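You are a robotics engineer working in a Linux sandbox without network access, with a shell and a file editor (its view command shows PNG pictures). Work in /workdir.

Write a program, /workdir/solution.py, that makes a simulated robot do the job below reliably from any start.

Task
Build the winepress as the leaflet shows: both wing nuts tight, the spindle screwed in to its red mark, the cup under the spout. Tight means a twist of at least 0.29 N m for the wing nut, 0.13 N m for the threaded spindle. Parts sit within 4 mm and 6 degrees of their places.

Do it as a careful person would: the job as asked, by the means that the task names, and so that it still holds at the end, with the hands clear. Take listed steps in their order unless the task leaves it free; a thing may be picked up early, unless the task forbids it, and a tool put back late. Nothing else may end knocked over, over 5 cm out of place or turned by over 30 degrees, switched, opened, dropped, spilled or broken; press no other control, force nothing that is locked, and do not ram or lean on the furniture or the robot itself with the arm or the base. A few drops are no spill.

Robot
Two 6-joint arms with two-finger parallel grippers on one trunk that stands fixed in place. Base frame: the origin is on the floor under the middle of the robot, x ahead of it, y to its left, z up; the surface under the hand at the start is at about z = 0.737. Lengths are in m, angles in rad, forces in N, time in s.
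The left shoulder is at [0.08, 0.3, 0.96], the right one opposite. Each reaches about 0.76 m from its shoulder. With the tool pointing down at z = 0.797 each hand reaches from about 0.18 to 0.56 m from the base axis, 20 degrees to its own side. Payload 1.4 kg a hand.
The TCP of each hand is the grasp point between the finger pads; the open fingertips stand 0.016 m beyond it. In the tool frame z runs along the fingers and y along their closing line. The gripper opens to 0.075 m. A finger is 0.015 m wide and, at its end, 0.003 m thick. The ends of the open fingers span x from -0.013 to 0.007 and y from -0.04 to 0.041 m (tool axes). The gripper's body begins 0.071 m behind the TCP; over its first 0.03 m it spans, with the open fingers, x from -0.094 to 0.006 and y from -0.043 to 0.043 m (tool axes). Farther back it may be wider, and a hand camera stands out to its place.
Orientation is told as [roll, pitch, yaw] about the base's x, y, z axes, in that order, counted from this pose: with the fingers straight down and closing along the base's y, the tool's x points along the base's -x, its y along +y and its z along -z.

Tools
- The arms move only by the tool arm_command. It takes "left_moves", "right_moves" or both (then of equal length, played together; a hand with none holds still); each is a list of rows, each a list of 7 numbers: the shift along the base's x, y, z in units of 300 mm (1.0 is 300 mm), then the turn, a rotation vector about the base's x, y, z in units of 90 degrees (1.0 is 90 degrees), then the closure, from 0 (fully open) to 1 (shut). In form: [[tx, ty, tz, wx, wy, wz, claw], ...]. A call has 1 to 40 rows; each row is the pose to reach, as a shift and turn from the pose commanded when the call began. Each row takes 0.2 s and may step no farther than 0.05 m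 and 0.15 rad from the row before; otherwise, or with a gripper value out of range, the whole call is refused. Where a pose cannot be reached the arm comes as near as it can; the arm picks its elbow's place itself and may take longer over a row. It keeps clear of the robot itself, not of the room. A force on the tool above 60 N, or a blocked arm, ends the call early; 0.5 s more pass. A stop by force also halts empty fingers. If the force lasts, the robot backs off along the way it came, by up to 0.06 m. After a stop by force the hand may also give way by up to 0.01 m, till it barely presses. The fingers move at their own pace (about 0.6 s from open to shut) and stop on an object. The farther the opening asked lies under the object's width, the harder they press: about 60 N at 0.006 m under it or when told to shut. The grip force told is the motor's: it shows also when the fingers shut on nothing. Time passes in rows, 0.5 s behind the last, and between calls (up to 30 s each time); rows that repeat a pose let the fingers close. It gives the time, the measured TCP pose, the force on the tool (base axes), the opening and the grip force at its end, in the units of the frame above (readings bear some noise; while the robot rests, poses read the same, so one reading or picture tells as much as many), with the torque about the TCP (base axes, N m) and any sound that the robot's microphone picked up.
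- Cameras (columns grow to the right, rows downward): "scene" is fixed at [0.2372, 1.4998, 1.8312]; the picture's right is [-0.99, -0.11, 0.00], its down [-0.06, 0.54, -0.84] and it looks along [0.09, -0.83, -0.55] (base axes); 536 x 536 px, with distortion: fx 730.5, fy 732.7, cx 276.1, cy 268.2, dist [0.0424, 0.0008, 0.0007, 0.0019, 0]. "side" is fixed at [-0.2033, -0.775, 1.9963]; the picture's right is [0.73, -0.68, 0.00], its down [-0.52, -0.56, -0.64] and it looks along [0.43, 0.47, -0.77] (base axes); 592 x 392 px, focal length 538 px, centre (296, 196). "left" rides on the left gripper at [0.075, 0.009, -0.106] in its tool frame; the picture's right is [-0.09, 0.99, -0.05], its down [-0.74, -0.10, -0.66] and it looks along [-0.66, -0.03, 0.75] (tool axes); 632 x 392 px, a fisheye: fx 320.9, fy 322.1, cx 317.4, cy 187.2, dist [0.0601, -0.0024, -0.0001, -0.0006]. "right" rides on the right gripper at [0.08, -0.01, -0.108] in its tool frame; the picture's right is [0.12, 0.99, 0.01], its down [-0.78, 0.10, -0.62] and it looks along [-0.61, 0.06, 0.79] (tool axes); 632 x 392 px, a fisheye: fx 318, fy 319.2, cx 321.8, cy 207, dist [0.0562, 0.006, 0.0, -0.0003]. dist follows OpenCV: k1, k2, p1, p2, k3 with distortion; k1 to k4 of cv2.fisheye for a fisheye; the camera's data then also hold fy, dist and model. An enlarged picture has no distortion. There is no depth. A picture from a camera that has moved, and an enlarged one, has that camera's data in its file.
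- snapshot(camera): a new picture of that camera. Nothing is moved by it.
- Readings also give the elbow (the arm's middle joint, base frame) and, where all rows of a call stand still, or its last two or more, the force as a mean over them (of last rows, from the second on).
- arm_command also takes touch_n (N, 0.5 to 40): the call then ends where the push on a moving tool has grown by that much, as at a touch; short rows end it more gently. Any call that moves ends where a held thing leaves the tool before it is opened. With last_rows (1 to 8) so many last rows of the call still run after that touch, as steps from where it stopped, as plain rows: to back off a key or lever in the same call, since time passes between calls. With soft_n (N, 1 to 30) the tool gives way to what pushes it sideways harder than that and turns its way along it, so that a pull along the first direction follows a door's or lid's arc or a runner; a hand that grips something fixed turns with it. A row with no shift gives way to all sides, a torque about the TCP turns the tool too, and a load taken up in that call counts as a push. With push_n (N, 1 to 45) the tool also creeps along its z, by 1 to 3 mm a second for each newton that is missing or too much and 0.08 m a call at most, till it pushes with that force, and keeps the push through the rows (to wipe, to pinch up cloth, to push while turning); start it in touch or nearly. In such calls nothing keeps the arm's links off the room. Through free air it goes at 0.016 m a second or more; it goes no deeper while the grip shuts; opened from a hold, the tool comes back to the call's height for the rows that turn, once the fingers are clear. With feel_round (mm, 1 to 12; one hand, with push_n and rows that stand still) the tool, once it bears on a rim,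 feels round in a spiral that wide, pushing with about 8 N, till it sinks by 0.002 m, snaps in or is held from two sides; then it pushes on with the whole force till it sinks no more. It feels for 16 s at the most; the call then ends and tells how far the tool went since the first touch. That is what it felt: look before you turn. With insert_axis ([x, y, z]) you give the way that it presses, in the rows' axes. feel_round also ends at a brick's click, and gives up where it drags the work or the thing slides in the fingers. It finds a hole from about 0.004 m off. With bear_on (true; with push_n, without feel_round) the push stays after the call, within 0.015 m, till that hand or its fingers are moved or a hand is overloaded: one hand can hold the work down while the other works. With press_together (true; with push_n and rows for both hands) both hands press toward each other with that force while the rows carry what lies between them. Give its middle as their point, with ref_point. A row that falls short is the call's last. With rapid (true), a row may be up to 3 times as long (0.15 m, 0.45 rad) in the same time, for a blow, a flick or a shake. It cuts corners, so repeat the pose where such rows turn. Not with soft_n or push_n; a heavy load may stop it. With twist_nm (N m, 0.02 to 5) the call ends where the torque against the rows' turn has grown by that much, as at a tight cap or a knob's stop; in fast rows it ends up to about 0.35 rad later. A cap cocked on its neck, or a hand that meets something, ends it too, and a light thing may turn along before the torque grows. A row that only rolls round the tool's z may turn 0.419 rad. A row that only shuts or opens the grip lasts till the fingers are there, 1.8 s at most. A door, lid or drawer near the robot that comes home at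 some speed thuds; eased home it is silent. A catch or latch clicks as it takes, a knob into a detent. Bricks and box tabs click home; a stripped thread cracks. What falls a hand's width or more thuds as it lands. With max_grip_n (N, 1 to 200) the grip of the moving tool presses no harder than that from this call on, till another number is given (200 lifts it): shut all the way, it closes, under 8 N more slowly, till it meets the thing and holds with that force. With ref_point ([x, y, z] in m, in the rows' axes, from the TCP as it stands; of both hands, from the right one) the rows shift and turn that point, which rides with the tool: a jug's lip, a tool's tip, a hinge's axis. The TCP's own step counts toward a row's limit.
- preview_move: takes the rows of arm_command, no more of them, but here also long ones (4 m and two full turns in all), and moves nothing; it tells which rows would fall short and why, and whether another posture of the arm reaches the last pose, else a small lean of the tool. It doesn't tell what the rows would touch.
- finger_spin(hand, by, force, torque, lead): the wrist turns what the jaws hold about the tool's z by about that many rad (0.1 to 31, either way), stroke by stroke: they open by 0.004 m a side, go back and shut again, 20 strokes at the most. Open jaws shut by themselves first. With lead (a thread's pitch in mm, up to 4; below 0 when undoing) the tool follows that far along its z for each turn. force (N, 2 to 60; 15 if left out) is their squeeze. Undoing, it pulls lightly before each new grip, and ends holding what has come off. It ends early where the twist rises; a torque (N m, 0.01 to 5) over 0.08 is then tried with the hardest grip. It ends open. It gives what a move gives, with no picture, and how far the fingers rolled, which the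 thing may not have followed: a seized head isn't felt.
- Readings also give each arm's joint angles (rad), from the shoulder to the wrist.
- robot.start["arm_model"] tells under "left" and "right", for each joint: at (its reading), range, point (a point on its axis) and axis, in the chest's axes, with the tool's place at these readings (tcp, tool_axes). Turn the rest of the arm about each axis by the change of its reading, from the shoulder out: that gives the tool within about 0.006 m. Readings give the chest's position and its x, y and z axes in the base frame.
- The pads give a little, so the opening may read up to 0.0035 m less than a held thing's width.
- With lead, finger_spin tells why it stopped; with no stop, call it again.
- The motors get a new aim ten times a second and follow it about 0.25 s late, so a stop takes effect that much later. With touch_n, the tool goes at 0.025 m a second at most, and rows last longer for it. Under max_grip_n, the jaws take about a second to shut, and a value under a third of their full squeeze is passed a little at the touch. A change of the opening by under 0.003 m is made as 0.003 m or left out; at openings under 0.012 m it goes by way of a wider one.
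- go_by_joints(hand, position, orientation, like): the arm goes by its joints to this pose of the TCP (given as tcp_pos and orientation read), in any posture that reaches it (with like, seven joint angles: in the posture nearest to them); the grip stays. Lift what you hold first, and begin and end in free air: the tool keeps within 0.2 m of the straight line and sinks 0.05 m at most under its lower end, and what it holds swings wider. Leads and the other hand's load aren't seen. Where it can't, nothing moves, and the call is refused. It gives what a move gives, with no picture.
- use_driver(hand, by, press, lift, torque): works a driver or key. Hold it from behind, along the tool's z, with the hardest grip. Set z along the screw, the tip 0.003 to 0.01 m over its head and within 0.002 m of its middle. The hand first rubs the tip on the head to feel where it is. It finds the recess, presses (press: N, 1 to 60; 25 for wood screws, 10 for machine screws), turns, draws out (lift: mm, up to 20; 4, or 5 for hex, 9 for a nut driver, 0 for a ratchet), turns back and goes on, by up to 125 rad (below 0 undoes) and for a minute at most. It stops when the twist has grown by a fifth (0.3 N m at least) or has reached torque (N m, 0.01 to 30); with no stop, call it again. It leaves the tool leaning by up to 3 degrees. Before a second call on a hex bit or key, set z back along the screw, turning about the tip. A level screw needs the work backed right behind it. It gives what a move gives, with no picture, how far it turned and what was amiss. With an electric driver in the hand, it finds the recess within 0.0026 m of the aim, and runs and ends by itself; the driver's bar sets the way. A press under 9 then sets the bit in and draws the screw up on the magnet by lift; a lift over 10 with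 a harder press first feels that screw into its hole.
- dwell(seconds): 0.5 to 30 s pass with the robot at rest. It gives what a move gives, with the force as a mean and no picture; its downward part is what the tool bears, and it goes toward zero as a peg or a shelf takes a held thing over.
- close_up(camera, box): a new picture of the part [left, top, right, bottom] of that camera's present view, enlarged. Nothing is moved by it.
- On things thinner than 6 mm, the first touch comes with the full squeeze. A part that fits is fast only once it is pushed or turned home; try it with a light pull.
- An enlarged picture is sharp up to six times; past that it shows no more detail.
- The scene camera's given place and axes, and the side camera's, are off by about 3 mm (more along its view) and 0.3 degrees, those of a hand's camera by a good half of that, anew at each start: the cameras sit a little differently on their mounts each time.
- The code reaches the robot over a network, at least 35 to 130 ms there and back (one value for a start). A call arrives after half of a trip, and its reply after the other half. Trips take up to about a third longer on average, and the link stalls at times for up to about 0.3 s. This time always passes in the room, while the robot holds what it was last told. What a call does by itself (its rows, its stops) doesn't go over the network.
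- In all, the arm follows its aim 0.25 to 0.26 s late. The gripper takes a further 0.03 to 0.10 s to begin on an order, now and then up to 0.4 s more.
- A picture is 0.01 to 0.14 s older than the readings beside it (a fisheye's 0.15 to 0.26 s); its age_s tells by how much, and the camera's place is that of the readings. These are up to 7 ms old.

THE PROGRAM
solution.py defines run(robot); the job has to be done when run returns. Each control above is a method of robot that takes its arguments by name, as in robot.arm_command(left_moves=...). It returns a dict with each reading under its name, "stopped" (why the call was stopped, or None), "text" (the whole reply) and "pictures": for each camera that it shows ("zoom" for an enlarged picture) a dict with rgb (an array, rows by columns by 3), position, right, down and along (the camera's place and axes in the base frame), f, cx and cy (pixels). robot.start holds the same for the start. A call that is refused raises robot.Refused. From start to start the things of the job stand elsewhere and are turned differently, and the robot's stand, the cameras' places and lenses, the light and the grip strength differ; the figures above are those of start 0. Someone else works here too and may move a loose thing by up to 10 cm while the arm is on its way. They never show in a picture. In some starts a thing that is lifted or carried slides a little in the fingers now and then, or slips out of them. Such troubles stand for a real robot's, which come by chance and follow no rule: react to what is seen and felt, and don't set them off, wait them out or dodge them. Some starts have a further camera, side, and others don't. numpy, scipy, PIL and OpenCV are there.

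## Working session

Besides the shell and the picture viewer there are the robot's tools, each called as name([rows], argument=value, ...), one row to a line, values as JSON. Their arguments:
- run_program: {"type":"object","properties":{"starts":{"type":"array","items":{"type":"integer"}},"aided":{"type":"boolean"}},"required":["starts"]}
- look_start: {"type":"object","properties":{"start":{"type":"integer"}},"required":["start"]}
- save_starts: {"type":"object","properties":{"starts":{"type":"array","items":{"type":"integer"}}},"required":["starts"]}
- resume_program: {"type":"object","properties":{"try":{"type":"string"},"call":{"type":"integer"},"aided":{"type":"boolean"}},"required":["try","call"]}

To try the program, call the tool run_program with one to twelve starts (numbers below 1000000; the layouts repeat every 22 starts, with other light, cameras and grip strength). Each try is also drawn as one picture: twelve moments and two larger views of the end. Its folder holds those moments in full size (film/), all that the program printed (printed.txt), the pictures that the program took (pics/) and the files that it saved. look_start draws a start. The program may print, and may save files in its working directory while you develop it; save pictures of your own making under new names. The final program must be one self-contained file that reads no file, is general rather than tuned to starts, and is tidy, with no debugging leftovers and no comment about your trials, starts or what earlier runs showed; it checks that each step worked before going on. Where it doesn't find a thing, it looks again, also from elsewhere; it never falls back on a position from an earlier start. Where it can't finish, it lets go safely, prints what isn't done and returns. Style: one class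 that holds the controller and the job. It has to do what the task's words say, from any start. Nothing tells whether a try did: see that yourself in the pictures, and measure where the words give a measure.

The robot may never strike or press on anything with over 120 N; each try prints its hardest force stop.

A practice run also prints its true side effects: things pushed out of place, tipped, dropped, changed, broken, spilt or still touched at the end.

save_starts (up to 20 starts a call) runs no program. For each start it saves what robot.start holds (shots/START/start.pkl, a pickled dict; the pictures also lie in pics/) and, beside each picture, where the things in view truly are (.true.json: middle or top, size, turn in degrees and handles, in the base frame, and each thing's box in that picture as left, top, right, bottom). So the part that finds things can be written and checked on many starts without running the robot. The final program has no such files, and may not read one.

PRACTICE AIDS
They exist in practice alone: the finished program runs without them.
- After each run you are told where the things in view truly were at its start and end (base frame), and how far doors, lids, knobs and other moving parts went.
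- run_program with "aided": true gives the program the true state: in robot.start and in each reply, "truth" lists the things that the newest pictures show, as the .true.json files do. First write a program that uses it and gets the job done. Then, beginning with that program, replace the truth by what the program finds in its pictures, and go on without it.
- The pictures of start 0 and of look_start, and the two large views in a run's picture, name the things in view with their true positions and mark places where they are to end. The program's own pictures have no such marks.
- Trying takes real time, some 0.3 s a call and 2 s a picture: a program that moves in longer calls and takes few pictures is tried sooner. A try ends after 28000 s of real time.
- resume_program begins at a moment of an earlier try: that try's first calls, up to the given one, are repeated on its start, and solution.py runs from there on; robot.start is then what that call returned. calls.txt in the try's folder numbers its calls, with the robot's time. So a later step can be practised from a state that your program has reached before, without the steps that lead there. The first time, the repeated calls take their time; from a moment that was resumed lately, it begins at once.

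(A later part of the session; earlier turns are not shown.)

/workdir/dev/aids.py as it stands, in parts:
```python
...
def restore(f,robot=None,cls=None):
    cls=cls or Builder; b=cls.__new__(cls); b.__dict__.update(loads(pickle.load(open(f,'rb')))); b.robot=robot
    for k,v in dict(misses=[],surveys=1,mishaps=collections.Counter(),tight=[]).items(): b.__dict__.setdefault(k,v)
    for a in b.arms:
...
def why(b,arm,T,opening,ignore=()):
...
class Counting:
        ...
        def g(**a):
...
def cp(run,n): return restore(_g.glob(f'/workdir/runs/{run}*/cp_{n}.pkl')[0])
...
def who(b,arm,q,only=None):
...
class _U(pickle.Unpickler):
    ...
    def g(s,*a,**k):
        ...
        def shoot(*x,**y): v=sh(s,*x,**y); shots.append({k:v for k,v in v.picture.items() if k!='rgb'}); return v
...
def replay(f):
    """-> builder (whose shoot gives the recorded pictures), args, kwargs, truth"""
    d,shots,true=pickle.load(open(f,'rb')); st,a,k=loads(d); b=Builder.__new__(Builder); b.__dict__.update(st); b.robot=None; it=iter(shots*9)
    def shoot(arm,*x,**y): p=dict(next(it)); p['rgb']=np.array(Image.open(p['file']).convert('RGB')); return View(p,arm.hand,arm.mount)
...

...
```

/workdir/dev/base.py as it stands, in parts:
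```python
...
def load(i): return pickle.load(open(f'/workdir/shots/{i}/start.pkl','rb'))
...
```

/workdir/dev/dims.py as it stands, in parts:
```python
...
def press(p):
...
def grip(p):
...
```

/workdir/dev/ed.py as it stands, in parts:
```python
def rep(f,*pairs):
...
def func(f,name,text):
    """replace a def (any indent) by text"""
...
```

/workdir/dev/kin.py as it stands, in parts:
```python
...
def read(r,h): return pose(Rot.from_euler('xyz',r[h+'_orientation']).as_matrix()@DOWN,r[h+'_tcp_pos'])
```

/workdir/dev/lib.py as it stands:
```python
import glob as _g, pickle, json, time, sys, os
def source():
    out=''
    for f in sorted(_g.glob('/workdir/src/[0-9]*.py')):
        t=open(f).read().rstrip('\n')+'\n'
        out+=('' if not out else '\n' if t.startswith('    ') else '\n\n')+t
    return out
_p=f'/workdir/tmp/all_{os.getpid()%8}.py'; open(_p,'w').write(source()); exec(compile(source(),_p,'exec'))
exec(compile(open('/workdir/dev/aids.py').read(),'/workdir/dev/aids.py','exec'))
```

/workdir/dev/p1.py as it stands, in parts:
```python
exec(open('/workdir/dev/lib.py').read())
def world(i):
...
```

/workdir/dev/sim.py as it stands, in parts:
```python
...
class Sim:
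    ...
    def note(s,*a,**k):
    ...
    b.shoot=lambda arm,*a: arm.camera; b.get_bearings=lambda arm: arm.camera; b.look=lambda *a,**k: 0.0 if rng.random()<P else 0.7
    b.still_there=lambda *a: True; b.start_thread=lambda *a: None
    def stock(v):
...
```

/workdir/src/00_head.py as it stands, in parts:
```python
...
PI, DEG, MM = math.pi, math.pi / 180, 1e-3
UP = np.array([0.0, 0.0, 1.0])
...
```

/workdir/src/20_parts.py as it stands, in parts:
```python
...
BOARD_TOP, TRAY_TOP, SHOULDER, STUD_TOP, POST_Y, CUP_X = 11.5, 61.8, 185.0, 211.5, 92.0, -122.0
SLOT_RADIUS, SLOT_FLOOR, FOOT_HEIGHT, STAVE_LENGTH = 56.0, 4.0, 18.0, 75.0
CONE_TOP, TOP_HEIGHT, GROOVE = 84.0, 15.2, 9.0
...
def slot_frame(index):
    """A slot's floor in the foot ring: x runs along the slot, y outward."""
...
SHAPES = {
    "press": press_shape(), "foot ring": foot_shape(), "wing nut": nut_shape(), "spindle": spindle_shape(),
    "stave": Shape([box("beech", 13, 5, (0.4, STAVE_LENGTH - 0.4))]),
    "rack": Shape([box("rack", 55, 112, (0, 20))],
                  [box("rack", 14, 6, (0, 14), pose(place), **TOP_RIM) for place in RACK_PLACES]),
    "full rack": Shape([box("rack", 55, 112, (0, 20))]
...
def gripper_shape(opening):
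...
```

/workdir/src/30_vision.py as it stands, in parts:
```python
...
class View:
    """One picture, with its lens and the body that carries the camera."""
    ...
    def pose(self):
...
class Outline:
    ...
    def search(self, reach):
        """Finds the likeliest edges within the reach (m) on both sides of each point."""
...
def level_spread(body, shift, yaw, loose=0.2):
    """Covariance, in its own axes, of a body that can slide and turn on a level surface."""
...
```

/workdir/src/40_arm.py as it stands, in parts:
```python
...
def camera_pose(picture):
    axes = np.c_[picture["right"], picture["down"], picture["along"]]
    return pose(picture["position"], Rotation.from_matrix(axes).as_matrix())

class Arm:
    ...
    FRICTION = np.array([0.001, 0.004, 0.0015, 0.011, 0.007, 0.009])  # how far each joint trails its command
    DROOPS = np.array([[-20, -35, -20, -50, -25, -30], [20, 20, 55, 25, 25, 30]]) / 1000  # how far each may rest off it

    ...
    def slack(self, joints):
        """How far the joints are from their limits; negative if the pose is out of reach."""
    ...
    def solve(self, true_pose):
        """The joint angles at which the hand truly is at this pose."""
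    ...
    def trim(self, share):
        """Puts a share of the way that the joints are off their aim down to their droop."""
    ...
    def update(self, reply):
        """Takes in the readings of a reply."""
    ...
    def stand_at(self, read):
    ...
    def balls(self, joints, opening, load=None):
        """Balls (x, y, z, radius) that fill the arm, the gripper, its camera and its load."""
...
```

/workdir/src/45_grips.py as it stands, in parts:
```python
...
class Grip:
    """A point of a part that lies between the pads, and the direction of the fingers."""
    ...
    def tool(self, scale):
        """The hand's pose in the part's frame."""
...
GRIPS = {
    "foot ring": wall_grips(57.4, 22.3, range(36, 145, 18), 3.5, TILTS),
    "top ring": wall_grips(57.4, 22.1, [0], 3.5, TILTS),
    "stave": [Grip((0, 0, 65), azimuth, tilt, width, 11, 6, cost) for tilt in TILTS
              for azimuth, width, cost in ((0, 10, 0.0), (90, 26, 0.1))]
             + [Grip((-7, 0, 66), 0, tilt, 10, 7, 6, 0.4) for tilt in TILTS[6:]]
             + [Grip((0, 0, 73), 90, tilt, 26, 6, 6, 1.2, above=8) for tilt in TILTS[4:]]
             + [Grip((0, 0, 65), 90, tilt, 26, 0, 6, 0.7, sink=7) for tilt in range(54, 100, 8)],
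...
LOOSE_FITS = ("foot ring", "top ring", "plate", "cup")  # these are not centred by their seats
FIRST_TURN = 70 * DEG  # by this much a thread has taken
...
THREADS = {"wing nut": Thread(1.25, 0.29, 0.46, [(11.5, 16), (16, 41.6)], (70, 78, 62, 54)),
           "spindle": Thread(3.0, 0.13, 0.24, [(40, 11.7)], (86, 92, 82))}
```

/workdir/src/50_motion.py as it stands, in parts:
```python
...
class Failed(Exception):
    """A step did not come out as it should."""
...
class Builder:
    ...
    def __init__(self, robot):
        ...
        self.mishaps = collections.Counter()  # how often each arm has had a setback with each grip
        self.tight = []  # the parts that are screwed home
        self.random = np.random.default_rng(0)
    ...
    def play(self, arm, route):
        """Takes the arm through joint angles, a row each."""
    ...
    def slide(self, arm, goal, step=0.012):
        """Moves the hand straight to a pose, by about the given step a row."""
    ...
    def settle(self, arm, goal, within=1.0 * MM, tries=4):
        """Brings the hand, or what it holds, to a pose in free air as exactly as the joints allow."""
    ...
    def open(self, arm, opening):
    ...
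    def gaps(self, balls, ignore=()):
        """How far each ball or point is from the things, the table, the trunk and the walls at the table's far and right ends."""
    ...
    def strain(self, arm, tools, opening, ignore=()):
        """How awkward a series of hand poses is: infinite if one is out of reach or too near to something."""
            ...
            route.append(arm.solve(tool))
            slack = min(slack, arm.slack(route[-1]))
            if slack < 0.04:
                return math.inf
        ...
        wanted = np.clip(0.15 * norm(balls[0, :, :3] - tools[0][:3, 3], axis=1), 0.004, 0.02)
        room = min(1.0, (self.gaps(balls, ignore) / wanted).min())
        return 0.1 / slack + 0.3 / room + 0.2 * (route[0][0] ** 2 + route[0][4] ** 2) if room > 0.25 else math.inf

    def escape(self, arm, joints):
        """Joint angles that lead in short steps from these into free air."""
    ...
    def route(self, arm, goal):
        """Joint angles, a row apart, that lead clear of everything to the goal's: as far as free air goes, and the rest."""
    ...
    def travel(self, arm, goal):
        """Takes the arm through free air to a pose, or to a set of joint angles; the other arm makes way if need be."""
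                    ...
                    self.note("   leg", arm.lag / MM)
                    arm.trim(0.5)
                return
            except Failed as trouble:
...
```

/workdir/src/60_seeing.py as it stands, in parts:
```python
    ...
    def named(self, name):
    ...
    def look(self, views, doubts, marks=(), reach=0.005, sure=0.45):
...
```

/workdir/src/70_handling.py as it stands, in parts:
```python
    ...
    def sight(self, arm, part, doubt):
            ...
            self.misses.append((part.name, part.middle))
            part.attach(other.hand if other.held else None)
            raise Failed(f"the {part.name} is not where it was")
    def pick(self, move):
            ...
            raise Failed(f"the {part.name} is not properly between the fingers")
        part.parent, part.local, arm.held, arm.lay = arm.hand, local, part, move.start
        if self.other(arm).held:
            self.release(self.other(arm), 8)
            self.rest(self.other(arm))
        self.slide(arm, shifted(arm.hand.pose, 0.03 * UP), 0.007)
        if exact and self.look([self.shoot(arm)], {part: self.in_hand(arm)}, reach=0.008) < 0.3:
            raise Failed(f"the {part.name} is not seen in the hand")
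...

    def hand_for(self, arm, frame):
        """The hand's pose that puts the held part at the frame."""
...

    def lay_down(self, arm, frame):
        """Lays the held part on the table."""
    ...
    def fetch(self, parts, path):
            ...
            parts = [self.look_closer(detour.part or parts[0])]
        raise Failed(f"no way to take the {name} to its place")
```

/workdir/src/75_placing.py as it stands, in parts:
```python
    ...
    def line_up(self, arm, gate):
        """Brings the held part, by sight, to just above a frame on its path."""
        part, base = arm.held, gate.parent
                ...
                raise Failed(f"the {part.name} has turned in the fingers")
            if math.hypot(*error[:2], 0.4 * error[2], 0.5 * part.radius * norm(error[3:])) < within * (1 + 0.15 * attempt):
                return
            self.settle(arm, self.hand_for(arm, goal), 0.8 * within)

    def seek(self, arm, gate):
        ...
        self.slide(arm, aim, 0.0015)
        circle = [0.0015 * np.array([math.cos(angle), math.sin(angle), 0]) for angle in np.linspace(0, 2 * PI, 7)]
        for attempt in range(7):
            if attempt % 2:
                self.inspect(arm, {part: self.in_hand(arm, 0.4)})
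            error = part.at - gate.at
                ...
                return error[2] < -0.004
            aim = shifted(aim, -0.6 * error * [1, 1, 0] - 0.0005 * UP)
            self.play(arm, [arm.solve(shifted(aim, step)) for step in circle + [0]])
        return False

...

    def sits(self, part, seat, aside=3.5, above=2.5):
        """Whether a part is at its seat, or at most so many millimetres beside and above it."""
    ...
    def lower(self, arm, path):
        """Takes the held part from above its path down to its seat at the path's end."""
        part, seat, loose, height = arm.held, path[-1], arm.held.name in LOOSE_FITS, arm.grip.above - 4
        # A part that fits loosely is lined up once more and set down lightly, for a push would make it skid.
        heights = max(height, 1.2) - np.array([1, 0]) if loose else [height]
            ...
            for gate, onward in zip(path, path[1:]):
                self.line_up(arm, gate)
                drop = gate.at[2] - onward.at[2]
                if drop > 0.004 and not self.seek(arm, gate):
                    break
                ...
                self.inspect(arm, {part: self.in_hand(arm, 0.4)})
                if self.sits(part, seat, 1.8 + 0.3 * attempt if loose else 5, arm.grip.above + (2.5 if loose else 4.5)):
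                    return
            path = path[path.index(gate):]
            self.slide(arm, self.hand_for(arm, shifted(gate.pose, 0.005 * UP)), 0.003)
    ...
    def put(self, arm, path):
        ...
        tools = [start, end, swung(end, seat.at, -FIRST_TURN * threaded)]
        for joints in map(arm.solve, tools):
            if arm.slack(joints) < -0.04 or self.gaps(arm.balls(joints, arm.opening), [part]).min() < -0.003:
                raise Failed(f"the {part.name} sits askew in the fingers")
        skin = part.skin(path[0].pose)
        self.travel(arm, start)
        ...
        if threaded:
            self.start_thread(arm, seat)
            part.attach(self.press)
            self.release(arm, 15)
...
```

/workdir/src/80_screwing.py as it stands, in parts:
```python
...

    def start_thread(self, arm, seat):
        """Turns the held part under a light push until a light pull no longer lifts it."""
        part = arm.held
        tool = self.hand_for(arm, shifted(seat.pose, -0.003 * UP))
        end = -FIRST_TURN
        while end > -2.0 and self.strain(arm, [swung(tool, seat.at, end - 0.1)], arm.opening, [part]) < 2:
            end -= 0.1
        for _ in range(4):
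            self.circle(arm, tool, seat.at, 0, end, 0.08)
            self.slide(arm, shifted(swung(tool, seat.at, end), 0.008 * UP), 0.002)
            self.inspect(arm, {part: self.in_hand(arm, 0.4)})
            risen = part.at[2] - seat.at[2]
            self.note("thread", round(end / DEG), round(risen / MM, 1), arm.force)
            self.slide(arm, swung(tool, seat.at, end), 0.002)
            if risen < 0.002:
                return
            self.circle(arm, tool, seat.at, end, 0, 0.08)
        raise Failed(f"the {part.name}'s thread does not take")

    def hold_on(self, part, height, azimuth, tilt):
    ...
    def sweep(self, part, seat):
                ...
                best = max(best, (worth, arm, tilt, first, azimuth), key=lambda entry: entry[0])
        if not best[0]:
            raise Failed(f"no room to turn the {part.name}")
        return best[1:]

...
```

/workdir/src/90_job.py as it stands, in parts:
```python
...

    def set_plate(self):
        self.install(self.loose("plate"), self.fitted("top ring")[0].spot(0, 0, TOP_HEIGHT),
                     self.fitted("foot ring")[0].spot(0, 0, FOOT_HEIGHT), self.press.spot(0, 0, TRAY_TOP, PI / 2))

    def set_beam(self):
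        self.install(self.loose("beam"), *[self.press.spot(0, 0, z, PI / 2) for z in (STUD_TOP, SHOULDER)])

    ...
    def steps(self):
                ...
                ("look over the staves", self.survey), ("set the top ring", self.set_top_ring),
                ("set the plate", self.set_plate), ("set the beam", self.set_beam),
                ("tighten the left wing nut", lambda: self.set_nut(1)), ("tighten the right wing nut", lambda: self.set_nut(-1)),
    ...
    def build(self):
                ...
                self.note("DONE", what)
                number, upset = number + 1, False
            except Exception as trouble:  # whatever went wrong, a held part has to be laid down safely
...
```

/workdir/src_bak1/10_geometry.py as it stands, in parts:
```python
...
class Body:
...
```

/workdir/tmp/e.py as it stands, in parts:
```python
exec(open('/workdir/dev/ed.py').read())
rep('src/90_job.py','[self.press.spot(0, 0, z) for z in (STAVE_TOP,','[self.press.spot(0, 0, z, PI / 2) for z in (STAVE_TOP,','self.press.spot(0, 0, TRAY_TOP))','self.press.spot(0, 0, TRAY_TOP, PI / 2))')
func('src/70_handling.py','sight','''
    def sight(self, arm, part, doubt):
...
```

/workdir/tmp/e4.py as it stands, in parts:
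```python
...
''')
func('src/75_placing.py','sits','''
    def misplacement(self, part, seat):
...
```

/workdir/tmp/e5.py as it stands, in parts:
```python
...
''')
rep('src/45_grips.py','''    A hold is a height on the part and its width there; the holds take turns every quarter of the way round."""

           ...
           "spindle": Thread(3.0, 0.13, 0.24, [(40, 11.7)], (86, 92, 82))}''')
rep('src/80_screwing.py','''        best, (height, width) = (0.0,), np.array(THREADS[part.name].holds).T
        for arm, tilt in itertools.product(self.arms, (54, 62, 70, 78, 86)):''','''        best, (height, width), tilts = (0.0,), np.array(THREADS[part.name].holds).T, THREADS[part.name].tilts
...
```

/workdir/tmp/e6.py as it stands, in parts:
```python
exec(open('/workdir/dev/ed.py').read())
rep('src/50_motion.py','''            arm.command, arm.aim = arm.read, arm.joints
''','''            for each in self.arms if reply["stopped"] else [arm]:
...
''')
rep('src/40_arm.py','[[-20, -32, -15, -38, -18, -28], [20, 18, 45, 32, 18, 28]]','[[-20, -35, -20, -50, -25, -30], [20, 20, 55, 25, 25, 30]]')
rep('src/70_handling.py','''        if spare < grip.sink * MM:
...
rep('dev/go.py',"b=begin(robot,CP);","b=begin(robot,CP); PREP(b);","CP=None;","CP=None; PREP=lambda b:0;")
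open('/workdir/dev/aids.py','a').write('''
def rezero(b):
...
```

View /workdir/tmp/m1.png

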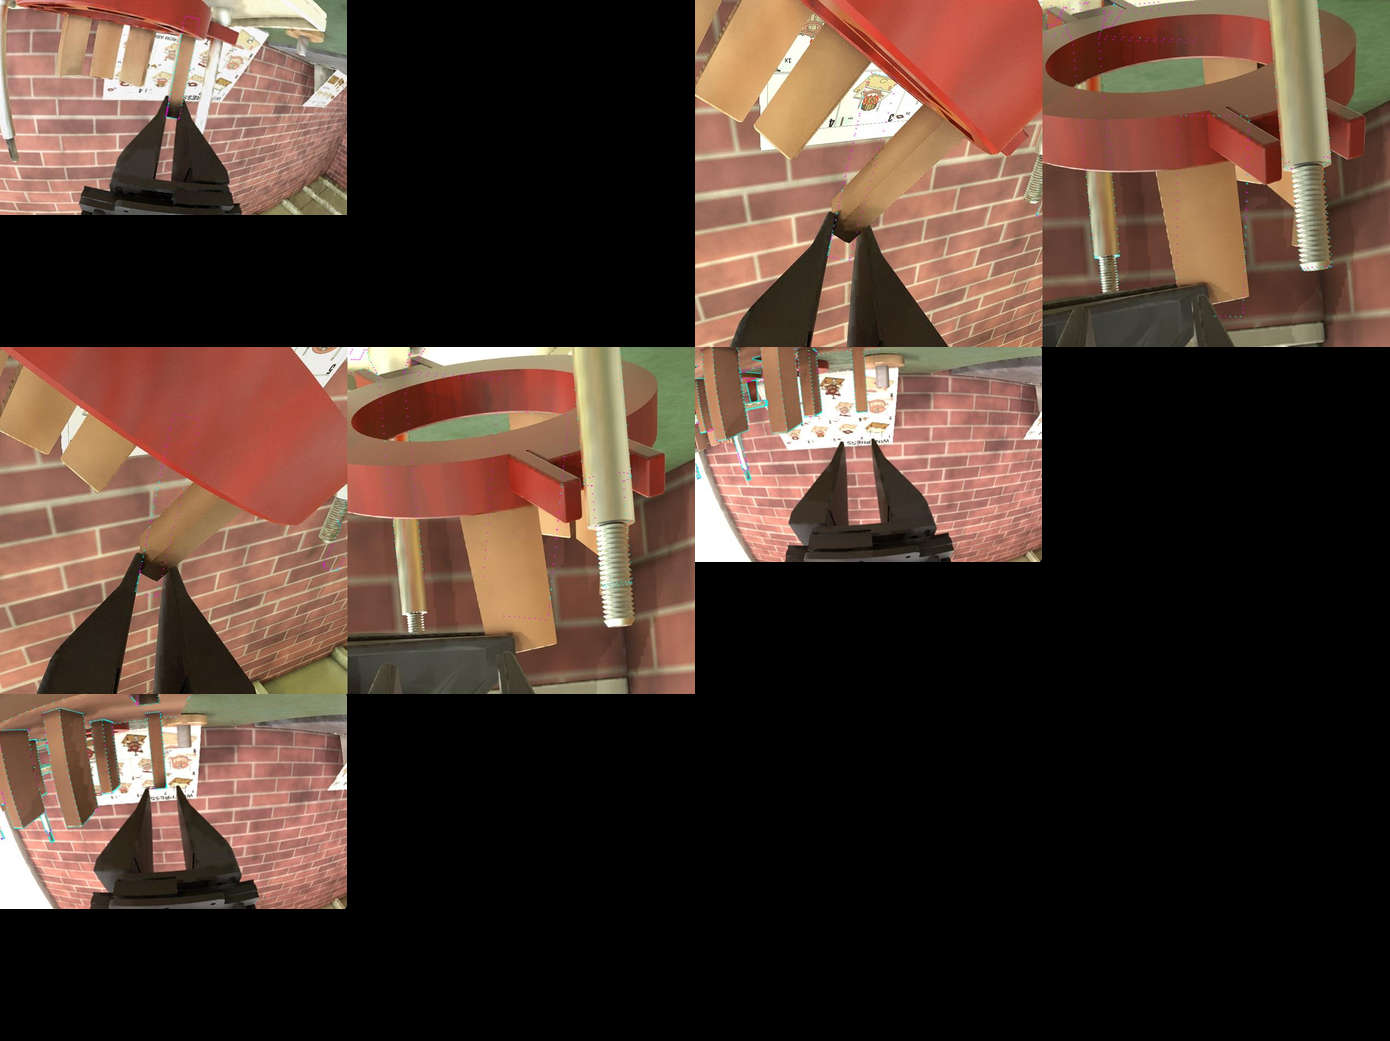

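```bash
cd /workdir
cat > tmp/a1.py <<'E'
exec(open('/workdir/dev/lib.py').read())
b,a,kw,_=replay('runs/048_start45/rec/sight355.pkl'); arm,part=a[:2]; r=lambda x:(np.array(x)*1e3).round().astype(int).tolist()
T=part.pose@arm.grip.tool(b.scale); print(arm.grip, why(b,arm,T,arm.opening), r(arm.solve(T)), r(arm.droop), r(arm.lag), who(b,arm,arm.solve(T),[b.table,b.press,b.trunk]+b.named('rack')))
import re,glob
L=[]
for f in glob.glob('runs/04[348]_*/log.txt'):
    for l in open(f):
        if l.startswith('   leg'): L.append((norm([float(x) for x in re.findall(r'-?\d+\.\d*(?:e[-+]\d+)?',l)]),f[5:16]))
print(len(L),np.percentile([x[0] for x in L],[50,90,99,99.7]),[(round(x),f) for x,f in sorted(L)[-14:]])
S=collections.defaultdict(list)
for f in glob.glob('runs/04[78]_*/log.txt'):
    for l in open(f):
        if l.startswith('seat'): v=[float(x) for x in re.findall(r'-?\d+\.\d*',l)]
        if l.startswith('## set'): S[l[7:12]].append(round(math.hypot(*v[:2]),1))
for k,v in S.items(): print(k,sorted(v)[-12:])
E
python3 tmp/a1.py | cut -c1-420; grep -n "def \|^class " src/10_geometry.py src/30_vision.py src/35_search.py | cut -d: -f3- | tr '\n' ';' | sed 's/  */ /g; s/def //g'
```

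```text
Grip(at=(-7, 0, 66), azimuth=0, tilt=76, width=10, depth=7, spare=6, cost=0.4, sink=0, above=0, rough=None) slack 0.24 gap 3.8/12 ball [ -6. -31. -76.] stave [371, 675, 2461, -1256, 514, 54] [3, 20, -2, -46, 8, 2] [0, 0, 6] 8 ball90[361, 411, 766, 17] table other 534
2069 [ 2.86  6.15 13.31 18.93] [(14, '048_start28'), (15, '048_start30'), (15, '044_start23'), (16, '048_start30'), (17, '044_start31'), (18, '048_start30'), (19, '048_start30'), (19, '048_start30'), (19, '048_start45'), (20, '044_start23'), (22, '048_start30'), (23, '044_start23'), (53, '048_start45'), (59, '048_start45')]
the f [0.2, 0.5, 0.7, 0.8, 1.5]
stave [0.9, 1.0, 1.0, 1.0, 1.0, 1.1, 1.1, 1.2, 1.5, 1.5, 2.0, 2.9]
the t [0.6, 0.7, 1.0, 1.7]
the p [0.9, 1.0, 1.7]
the b [1.1, 1.2, 1.7]
the c [1.1, 2.5]
rot(vector):;rotvec(matrix):;pose(at=(0, 0, 0), axes=None):;turn(x=0.0, y=0.0, z=0.0):;inv(frame):;carry(frame, points):;shifted(frame, by):;nudged(frame, twist):;offset(frame, other):;swung(frame, point, angle):;line(first, last, step):;unit(vector):;wrap(angle, period=2 * PI):;heading(vector):;class Solid:; __init__(self, colour, foot, head, z0, z1, frame=None, radii=None, rims=(True, True)):; line(first, last):; circle(radius, z):; placed(self, edges):; contour(self, eye):;rectangle(x, y):;box(colour, x, y, z, frame=None, **more):;rod(colour, radius, z, frame=None, **more):;class Shape:; __init__(self, solids, holes=()):; cast(self, eye, rays, shrink):; distance(self, points):;class Body:; __init__(self, name, shape=None, local=None, parent=None, scale=MM):; pose(self):; at(self):; middle(self):; radius(self):; point(self, millimetres):; spot(self, x, y, z, yaw=0.0):; attach(self, parent):; skin(self, frame):; distance(self, points, within=0.06):;cast(bodies, eye, rays, shrink=0.0):;tone(rgb):;class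 View:; __init__(self, picture, carrier, mount):; pose(self):; eye(self):; kept(self, frame):; sees(self, scene):; lens(self, local):; project(self, points):; rays(self, pixels):; inside(self, pixels, margin=2):; sample(self, pixels, image=None):;class Outline:; __init__(self, view, body, scene, most=500):; __len__(self):; likeness(self, change):; search(self, reach):; misfit(self, blur):;spread(shift, tilt, frame=np.eye(4)):;level_spread(body, shift, yaw, loose=0.2):;equations(outlines, free, blur):;fit(pairs, free, doubts, scene, reach, first=None, lean=0.0, resize=0.0, sized=()):;matched(outlines, body=None):;moments(tones, weight=1.0):;agreement(seen, due):;patches(view, bodies, scene, count=400):;align(views, bodies, mover, doubt, scene, rounds=7):;contrast(change):;presence(view, part, scene):;class Chart:; __init__(self, views, level, hidden):; top(self):; erase(self, cells):; under(self, body, margin):; guesses(self, name, rest, scale, count):;class Surplus:; __init__(self, view, scene, shape):; scores(self, frames, edges, blur):;bedded(part, places, ground, random):;fallen_guesses(name, scale, views, scene, chart):; ground(points):; ranked(frames, count, blur):;
```

```bash
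cd /workdir && cp -r src tmp/src_048 && cat dev/ed.py && cat > tmp/e1.py <<'E'
exec(open('/workdir/dev/ed.py').read())
rep('src/40_arm.py',"[[-20, -35, -20, -50, -25, -30], [20, 20, 55, 25, 25, 30]]","[[-20, -50, -40, -80, -35, -35], [20, 45, 110, 35, 35, 35]]")
rep('src/50_motion.py','''                    arm.trim(0.5)
''','''                    if norm(arm.lag) > 0.035:
                        raise Failed(f"the {arm.name} arm is caught")
                    arm.trim(0.85 if norm(arm.lag) > 0.007 else 0.5)
''','''        self.tight = []''','''        self.daring = 0.0  # by what share the margins of room and reach are cut, where no way was found with them
        self.tight = []''',
"arm.slack(route[-1]))\n            if slack","arm.slack(route[-1]) + 0.1 * self.daring)\n            if slack",
"(self.gaps(balls, ignore) / wanted).min())","(self.gaps(balls, ignore) / wanted).min() + self.daring)",
'''    def escape(self''','''    def feasible(self, arm, tool):
        """Whether a hand that holds a part can just get to a pose."""
        joints = arm.solve(tool)
        return arm.slack(joints) > -0.04 and self.gaps(arm.balls(joints, arm.opening), [arm.held]).min() > -0.0035

    def escape(self''')
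rep('src/70_handling.py','''        part.parent, part.local, arm.held, arm.lay = arm.hand, local, part, move.start
''','''        slotted = part.name == "stave" and part.parent is self.press
        part.parent, part.local, arm.held, arm.lay = arm.hand, local, part, move.start
''','''        self.slide(arm, shifted(arm.hand.pose, 0.03 * UP), 0.007)
        if exact and''','''        if slotted:
            self.draw_out(arm)
        else:
            self.slide(arm, shifted(arm.hand.pose, 0.03 * UP), 0.007)
        arm.trim(0.6)
        if exact and''','''    def hand_for(self''','''    def wiggle(self, arm, tool, phase, rise=0.0):
        """Takes the held part once round a small circle about a pose of the hand, turning it to and fro."""
        axis, swing = carry(tool, arm.held.local[:3, 3]), 0.0018 / arm.held.radius
        tools = [shifted(swung(tool, axis, swing * math.sin(angle + phase)), rot(angle * UP) @ [0.0015, 0, rise * angle / (2 * PI)])
                 for angle in np.linspace(0, 2 * PI, 8)]
        self.play(arm, map(arm.solve, tools + [shifted(tool, rise * UP)]))

    def draw_out(self, arm):
        """Wiggles the held stave out of its slot; if the foot ring comes along, both are set down again."""
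        stave, start = arm.held, arm.hand.pose
        for turns in range(4):
            self.wiggle(arm, shifted(start, 0.004 * turns * UP), 2 * turns, 0.004)
        self.slide(arm, shifted(start, 0.028 * UP), 0.005)
        if self.look([self.shoot(arm)], {}, self.fitted("foot ring") + [self.press], sure=0.3) < 0.4:
            self.slide(arm, start, 0.003)
            self.release(arm)
            stave.attach(self.press)
            raise Failed("the stave sticks in its slot")

    def hand_for(self''',
'''        raise Failed(f"no way to take''','''        self.daring = min(self.daring + 0.1, 0.3)
        raise Failed(f"no way to take''')
func('src/70_handling.py','lay_down','''    def touchdown(self, arm, frame):
        """The hand's pose that sets the held part on the table at a frame, as nearly as its turn in the fingers allows."""
        planned, part = frame @ arm.grip.tool(self.scale), arm.held
        for share in (1, 0.75, 0.5, 0.25, 0):
            tool = nudged(planned, share * offset(planned, self.hand_for(arm, frame)))
            tool = shifted(tool, (self.table.at[2] - part.skin(tool @ part.local)[:, 2].min()) * UP)
            if self.feasible(arm, tool):
                return tool
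        return planned

    def lay_down(self, arm, frame):
        """Lays the held part on the table."""
        part = arm.held
        self.travel(arm, shifted(self.touchdown(arm, frame), 0.025 * UP))
        self.look([self.shoot(arm)], {part: self.in_hand(arm, 0.6)} if arm.grip.rough is None else {}, [self.press])
        tool = self.touchdown(arm, frame)
        self.settle(arm, shifted(tool, 0.008 * UP), 1.5 * MM, 2)
        self.slide(arm, shifted(tool, -0.004 * UP), 0.002)
        self.release(arm, 8)
        part.local = shifted(frame, (part.at - frame[:3, 3]) * [1, 1, 0])
''')
rep('src/75_placing.py','''to just above a frame on its path."""''','''to just above a frame on its path; tells whether it got near."""''',
'''            if math.hypot(*error[:2], 0.4 * error[2], 0.5 * part.radius * norm(error[3:])) < within * (1 + 0.15 * attempt):
                return
            self.settle(arm, self.hand_for(arm, goal), 0.8 * within)
''','''            miss = math.hypot(*error[:2], 0.4 * error[2], 0.5 * part.radius * norm(error[3:]))
            if miss < within * (1 + 0.15 * attempt):
                break
            if error[2] > 0.003 and norm(error[:2]) > 0.002:  # too low to go sideways
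                self.settle(arm, shifted(arm.hand.pose, error[2] * UP), 2 * MM, 2)
            self.settle(arm, self.hand_for(arm, goal), 0.8 * within)
        return miss < 0.005
''','''        circle = [0.0015 * np.array([math.cos(angle), math.sin(angle), 0]) for angle in np.linspace(0, 2 * PI, 7)]
''','','''            if attempt % 2:
''','''            if attempt % 2 or 0.004 < gate.at[2] - part.at[2] < 0.0052:
''','''- 0.0005 * UP)
            self.play(arm, [arm.solve(shifted(aim, step)) for step in circle + [0]])
''','''- 0.0005 * UP)
            self.wiggle(arm, aim, 2 * attempt)
''','''        part, seat, loose, height = arm.held, path[-1], arm.held.name in LOOSE_FITS, arm.grip.above - 4
''','''        part, seat, height = arm.held, path[-1], arm.grip.above - 4
        loose, threaded = part.name in LOOSE_FITS, part.name in THREADS
''','''                self.line_up(arm, gate)
                drop = gate.at[2] - onward.at[2]
                if drop > 0.004 and not''','''                drop = gate.at[2] - onward.at[2]
                if not self.line_up(arm, gate) or drop > 0.004 and not''',
'''                if self.sits(part, seat, 1.8 + 0.3 * attempt if loose else 5, arm.grip.above + (2.5 if loose else 4.5)):
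                    return
''','''                aside, above = 1.8 + 0.3 * attempt if loose else 5, arm.grip.above + (2.6 if loose or threaded else 4.5)
                if self.sits(part, seat, aside, above) and (not threaded or self.start_thread(arm, seat)):
                    return
''','''        for joints in map(arm.solve, tools):
            if arm.slack(joints) < -0.04 or self.gaps(arm.balls(joints, arm.opening), [part]).min() < -0.003:
                raise Failed(f"the {part.name} sits askew in the fingers")
''','''        if not all(self.feasible(arm, tool) for tool in tools):
            raise Failed(f"the {part.name} sits askew in the fingers")
''','''            self.start_thread(arm, seat)
            part.attach''','''            part.attach''',"aside=3.5","aside=3.2")
func('src/80_screwing.py','start_thread','''    def start_thread(self, arm, seat):
        """Turns the held part under a light push; tells whether it then holds against a light pull, and else lifts it off."""
        part = arm.held
        tool = self.hand_for(arm, shifted(seat.pose, -0.003 * UP))
        end, highest = -FIRST_TURN, max(part.at[2], seat.at[2] + 0.001) + 0.0013
        while end > -2.0 and self.strain(arm, [swung(tool, seat.at, end - 0.1)], arm.opening, [part]) < 2:
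            end -= 0.1
        self.circle(arm, tool, seat.at, 0, end, 0.08)
        self.slide(arm, shifted(swung(tool, seat.at, end), 0.009 * UP), 0.002)
        self.inspect(arm, {part: self.in_hand(arm, 0.4)})
        self.note("thread", round(end / DEG), round((part.at[2] - seat.at[2]) / MM, 1), arm.force)
        if part.at[2] < highest and self.sits(part, seat, above=4):
            self.slide(arm, swung(tool, seat.at, end), 0.002)
            return True
        tool = shifted(tool, 0.015 * UP)
        self.slide(arm, swung(tool, seat.at, end), 0.002)
        self.circle(arm, tool, seat.at, end, 0)
        return False
''')
rep('src/80_screwing.py',"if part.at[2] < highest and self.sits(part, seat, above=4):","if part.at[2] < highest and norm((part.at - seat.at)[:2]) < 0.004:",
'''        if not best[0]:
''','''        if not best[0]:
            self.daring = min(self.daring + 0.1, 0.3)
''')
rep('src/90_job.py','''    def set_plate(self):
        self.install(self.loose("plate"), self.fitted("top ring")[0].spot(0, 0, TOP_HEIGHT),
                     self.fitted("foot ring")[0].spot(0, 0, FOOT_HEIGHT), self.press.spot(0, 0, TRAY_TOP, PI / 2))
''','''    def set_plate(self):
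        """Lowers the plate through both rings, and sees whether it has pushed the upper one aside."""
        top, foot = self.fitted("top ring")[0], self.fitted("foot ring")[0]
        self.install(self.loose("plate"), top.spot(0, 0, TOP_HEIGHT), foot.spot(0, 0, FOOT_HEIGHT), self.press.spot(0, 0, TRAY_TOP, PI / 2))
        self.inspect(self.arms[0], {top: level_spread(top, 1.5, 0.3, 0.05)})
''','''                ("set the plate", self.set_plate), ("set the beam", self.set_beam),''','''                ("set the plate", self.set_plate), ("keep the top ring centred", self.set_top_ring), ("set the beam", self.set_beam),''',
"number, upset = number + 1, False","number, upset, self.daring = number + 1, False, 0.0")
rep('dev/aids.py',"tight=[])","tight=[],daring=0.0)","b.__dict__.update(st); b.robot=None; it","b.daring=0.0; b.__dict__.update(st); b.robot=None; it")
E
python3 tmp/e1.py; cat dev/p1.py | cut -c1-220 | head -50
```

```text
def rep(f,*pairs):
    f='/workdir/'+f; s=open(f).read()
    for a,b in zip(pairs[::2],pairs[1::2]):
        assert s.count(a)==1,(s.count(a),a); s=s.replace(a,b)
    open(f,'w').write(s)
def func(f,name,text):
    """replace a def (any indent) by text"""
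    import re
    f='/workdir/'+f; L=open(f).read().split('\n'); i=[k for k,l in enumerate(L) if re.match(r'\s*def '+name+r'\(',l)]; assert len(i)==1,name; i=i[0]
    ind=len(L[i])-len(L[i].lstrip()); j=i+1
    while j<len(L) and (not L[j].strip() or len(L[j])-len(L[j].lstrip())>ind): j+=1
    while not L[j-1].strip(): j-=1
    open(f,'w').write('\n'.join(L[:i]+(text.strip('\n').split('\n') if text else [])+L[j+(not text):]))
exec(open('/workdir/dev/lib.py').read())
def world(i):
    b=restore(f'/workdir/state/survey{i}.pkl'); s=b.scale
    for rack in b.named('full rack'):
        rack.name='rack'; rack.shape=SHAPES['rack']; b.things+=[Body('stave',SHAPES['stave'],pose(s*np.array(p)),rack,s) for p in RACK_PLACES]
    return b
def main(i):
    b=world(i); P=b.press; t=time.time(); out=[]
    Builder.note=lambda *a,**k:None
    def pick(m):
        g=m.grip; out.append(f"{m.arm.name[0]}{g.tilt}{'^%d'%g.above if g.above else ''}{'~' if g.rough is not None else ''}"+(f":{m.strain:.0f}" if m.strain>3 else '')); m.part.parent=None; m.part.local=m.start; b.cur=m
    def lay(arm,f): b.cur.local=f; out[-1]+='>'
    def put(arm,path): b.cur.local=path[-1].pose; b.cur.attach(P)
    def tighten(part,seat):
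        a,tilt,lo,hi=b.sweep(part,seat); out.append(f'({a.name[0]}{tilt},{(hi-lo)/DEG:.0f})'); part.local=seat.local
    b.pick,b.lay_down,b.put,b.tighten,b.look_closer=pick,lay,put,tighten,lambda p:p
    b.survey=b.set_jaws=b.travel=b.slide=b.settle=b.open=lambda *a:None
    b.hand_for=lambda *a: out.append('=') if out[-1]!='=' else None
    b.sight=lambda *a: out.append('drag')
    for what,step in b.steps()[1:]:
        if 'stave' not in what or what.endswith(' 1'): out.append(what.split()[-1][:3].upper() if 'stave' not in what else 'ST')
        try: step()
        except Failed as e:
            out.append('!!'+str(e)[:14])
            if 'cup' not in what: break
    print(i,' '.join(out),f'{time.time()-t:.0f}s',flush=True)
if 'p1' in sys.argv[0]:
    for i in map(int,sys.argv[1:]): main(i)
```

```bash
cd /workdir && cat > tmp/a1.py <<'E'
exec(open('/workdir/dev/lib.py').read())
import re
QUIET=True; os.chdir('/workdir/tmp')
for f in sorted(_g.glob('/workdir/runs/04[48]_*/log.txt')):
    L=open(f).read().split('\n'); d=os.path.dirname(f); out=[]
    for k,l in enumerate(L):
        if l.startswith('closed') and 'stav' in L[k-1] and 'rack' not in L[k-1] and 'look' in L[k+1]:
            n0=int(re.search(r'look(\d+)',L[k-1])[1]); n1=int(re.search(r'look(\d+)',L[k+1])[1])
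            try: b,a,kw,_=replay(f'{d}/rec/sight{n0}.pkl')
            except Exception as e: continue
            arm,part=a[:2]
            if part.parent is not b.press: continue
            b.sight(*a); p0=b.shoot(arm).picture; m0=inv(arm.read)@camera_pose(p0)
            js=[j for j in _g.glob(d+'/pics/*_'+arm.name+'.json')]; rgb=np.array(Image.open(f'{d}/rec/p{n1}.png').convert('RGB'))
            js.sort(key=lambda j:int(os.path.basename(j).split('_')[0])); P=[json.load(open(j)) for j in js]
            i=int(np.argmin([norm(np.array(p['position'])-p0['position']) for p in P]))
            if i+1>=len(P) or norm(np.array(P[i]['position'])-p0['position'])>1e-3: out.append('?'); continue
            p=P[i+1]; p['rgb']=rgb
            arm.stand_at(camera_pose(p)@inv(m0)); arm.hand.shape=gripper_shape(9); part.parent=arm.hand; part.local=inv(arm.grip.tool(b.scale)); arm.held=part
            s=b.look([View(p,arm.hand,arm.mount)],{},b.fitted('foot ring')+[b.press],sure=0.3); out.append(f'{n1}:{s:.2f} {b.tries}')
    print(f[14:26],*out)
E
python3 tmp/a1.py | cut -c1-300
```

```text
044_start23/ 288:0.56 [(56, 56)]
044_start25/
044_start26/ 259:0.53 [(53, 57)] 373:0.56 [(56, 56)] 556:0.60 [(60, 59)]
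044_start31/ 321:0.49 [(49, 58)]
044_start33/ 278:0.51 [(51, 56)] 349:0.51 [(51, 55)]
048_start28/ 303:0.59 [(59, 58)] 378:0.55 [(55, 56)]
048_start29/ 463:0.56 [(56, 58)]
048_start30/ 297:0.45 [(45, 51)] 372:0.43 [(43, 49)]
048_start45/ 272:0.20 [(20, 37), (21, 36), (22, 28)] 323:0.48 [(48, 52)] 520:0.53 [(53, 58)]
```

```bash
cd /workdir && cat > tmp/a3.py <<'E'
import sys; sys.argv=['x']
exec(open('/workdir/dev/p1.py').read())
G0=[g for g in GRIPS['stave'] if g.at[0]==-7]
sets={'old':GRIPS['stave'],'t80':[Grip((-7,0,66),0,t,10,7,6,0.4) for t in (80,84)],'sh':[Grip((-9,0,66),0,t,10,5,6,0.4) for t in (58,64,70,76)],'hi':[Grip((-8.5,0,69),0,t,10,5,6,0.4) for t in (53,58,64,70,76)]}
for i in list(range(17))+['x']:
    b=world(i) if i!='x' else cp('048_start29',490); out=[]
    foot=Body('foot ring',SHAPES['foot ring'],b.press.spot(0,0,TRAY_TOP,PI/2).local,b.press,b.scale)
    if i=='x': foot=b.fitted('foot ring')[0]; b.things=[t for t in b.things if not(t.name=='stave' and t.parent is b.press)]
    else: b.things.append(foot)
    st=b.loose('stave')
    for k in (3,7):
        slot=[foot.spot(*slot_frame(k)[:2,3],z,k*36*DEG) for z in (FOOT_HEIGHT,SLOT_FLOOR)]; out.append(f'| {k}')
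        for n,G in sets.items():
            GRIPS['stave']=G; e=b.ways_to_seat(st[0],slot)
            if e: w=min(e,key=lambda w:e[w][0]); out.append(f'{n} {w[0].name[0]}{w[1].tilt} {e[w][0]:.1f}/{b.plan(st,e).strain:.1f}')
            else: out.append(n+' -')
    print(i,*out)
E
python3 tmp/a3.py | cut -c1-300
```

```text
0 | 3 old r76 1.4/inf t80 r80 1.2/inf sh r76 1.1/3.1 hi r76 1.1/3.1 | 7 old l76 1.4/inf t80 l80 1.2/inf sh l76 1.1/2.9 hi l76 1.2/2.9
1 | 3 old r76 1.2/3.3 t80 r80 1.1/4.1 sh r76 1.0/2.6 hi r76 1.0/2.6 | 7 old l76 1.1/3.2 t80 l80 1.0/6.3 sh l76 1.0/2.3 hi l76 1.0/2.3
2 | 3 old r76 1.3/4.2 t80 r80 1.2/inf sh r76 1.1/3.1 hi r76 1.1/3.1 | 7 old l76 1.2/4.7 t80 l80 1.1/inf sh l76 1.0/2.6 hi l76 1.1/2.6
3 | 3 old r76 1.2/3.0 t80 r80 1.1/3.2 sh r76 1.0/2.7 hi r76 1.0/2.7 | 7 old l76 1.2/2.9 t80 l80 1.1/3.4 sh l76 1.0/2.5 hi l76 1.1/2.5
4 | 3 old r76 1.3/3.0 t80 r84 1.0/3.0 sh r76 1.0/2.5 hi r76 1.1/2.6 | 7 old l76 1.3/3.4 t80 l80 1.1/3.4 sh l76 1.1/2.6 hi l76 1.1/2.6
5 | 3 old r76 1.3/4.0 t80 r80 1.1/inf sh r76 1.1/2.6 hi r76 1.1/2.6 | 7 old l76 1.3/3.4 t80 l80 1.2/inf sh l76 1.1/2.5 hi l76 1.1/2.5
6 | 3 old r76 1.3/3.9 t80 r84 1.1/4.3 sh r76 1.0/3.2 hi r76 1.1/3.2 | 7 old l76 1.3/4.3 t80 l84 1.0/4.6 sh l76 1.1/2.8 hi l76 1.1/2.7
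7 | 3 old r76 1.3/inf t80 r84 1.1/inf sh r76 1.1/3.0 hi r76 1.1/3.0 | 7 old l76 1.3/inf t80 l80 1.2/inf sh l76 1.1/2.6 hi l76 1.1/2.5
8 | 3 old r76 1.2/4.5 t80 r80 1.1/inf sh r76 1.0/3.0 hi r76 1.0/3.0 | 7 old l76 1.2/6.0 t80 l80 1.1/inf sh l76 1.0/2.5 hi l76 1.0/2.5
9 | 3 old r76 1.2/3.2 t80 r80 1.2/inf sh r76 1.0/2.6 hi r76 1.0/2.6 | 7 old l76 1.2/3.4 t80 l80 1.2/inf sh l76 1.0/2.4 hi l76 1.0/2.4
10 | 3 old r76 1.3/2.7 t80 r84 1.1/2.6 sh r76 1.1/2.4 hi r76 1.1/2.4 | 7 old l76 1.3/2.9 t80 l84 1.0/3.3 sh l76 1.0/2.5 hi l76 1.1/2.5
11 | 3 old r76 1.3/inf t80 r80 1.2/inf sh r76 1.1/2.9 hi r76 1.1/2.9 | 7 old l76 1.4/inf t80 l84 1.2/inf sh l76 1.1/2.8 hi l76 1.2/2.9
12 | 3 old r0 1.0/3.4 t80 r80 1.4/inf sh r76 1.2/inf hi r76 1.2/inf | 7 old l76 1.5/3.0 t80 l80 1.4/inf sh l76 1.2/inf hi l76 1.3/inf
13 | 3 old r76 1.4/inf t80 r80 1.2/inf sh r76 1.1/3.2 hi r76 1.2/3.2 | 7 old l76 1.5/inf t80 l80 1.4/inf sh l76 1.2/3.0 hi l76 1.2/3.1
14 | 3 old r76 1.4/3.1 t80 r80 1.2/3.9 sh r76 1.1/2.8 hi r76 1.1/2.8 | 7 old l76 1.4/3.6 t80 l80 1.2/4.4 sh l76 1.1/2.6 hi l76 1.1/2.7
15 | 3 old r76 1.2/3.2 t80 r80 1.1/3.8 sh r76 1.0/2.7 hi r76 1.0/2.8 | 7 old l76 1.3/3.0 t80 r84 1.3/4.0 sh l76 1.1/2.5 hi l76 1.1/2.5
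16 | 3 old r76 1.2/2.9 t80 r80 1.3/3.2 sh r76 1.1/2.6 hi r76 1.1/2.6 | 7 old l76 1.3/3.1 t80 l80 1.3/3.5 sh l76 1.1/2.5 hi l76 1.1/2.5
x | 3 old r76 1.2/inf t80 r80 1.1/inf sh r76 1.1/2.9 hi r76 1.1/2.9 | 7 old - t80 l80 1.4/inf sh l76 1.3/inf hi l76 1.3/inf
```

```bash
cd /workdir && cat > tmp/e1.py <<'E'
exec(open('/workdir/dev/ed.py').read())
rep('src/70_handling.py',"sure=0.3) < 0.4","sure=0.4) < 0.32")
rep('src/45_grips.py','''             + [Grip((0, 0, 73)''','''             + [Grip((-9, 0, 66), 0, tilt, 10, 5, 6, 0.5) for tilt in (70, 76, 80)]
             + [Grip((0, 0, 73)''')
rep('dev/sim.py',"b.start_thread=lambda *a: None","st=b.start_thread; b.start_thread=lambda *a: rng.random()<0.6 or st(*a)")
E
python3 tmp/e1.py; timeout 560 bash tmp/both.sh dev/sim.py "p=0.01 1 12" "7 11" 2>&1 | cut -c1-200 | uniq | head -40; python3 dev/build.py dev/go.py MAXFAIL=8
```

```text
Trying to set stave 7: the stave is not seen in the hand.
Trying to set the top ring: the top ring is not seen in the hand.
1 832 calls; worst gap -7.6 after set the beam lay_down 36s
Trying to set stave 1: the stave is not where it was.
Trying to set stave 10: the stave is not where it was.
Trying to tighten the left wing nut: the wing nut is no longer seen on its thread.
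Trying to tighten the right wing nut: the wing nut is no longer seen on its thread.
12 889 calls; worst gap -8.2 after tighten the left wing nut lay_down 49s
7 774 calls; worst gap -8.4 after tighten the left wing nut lay_down 31s
11 707 calls; worst gap -6.6 after tighten the left wing nut lay_down 33s
2545 lines
```

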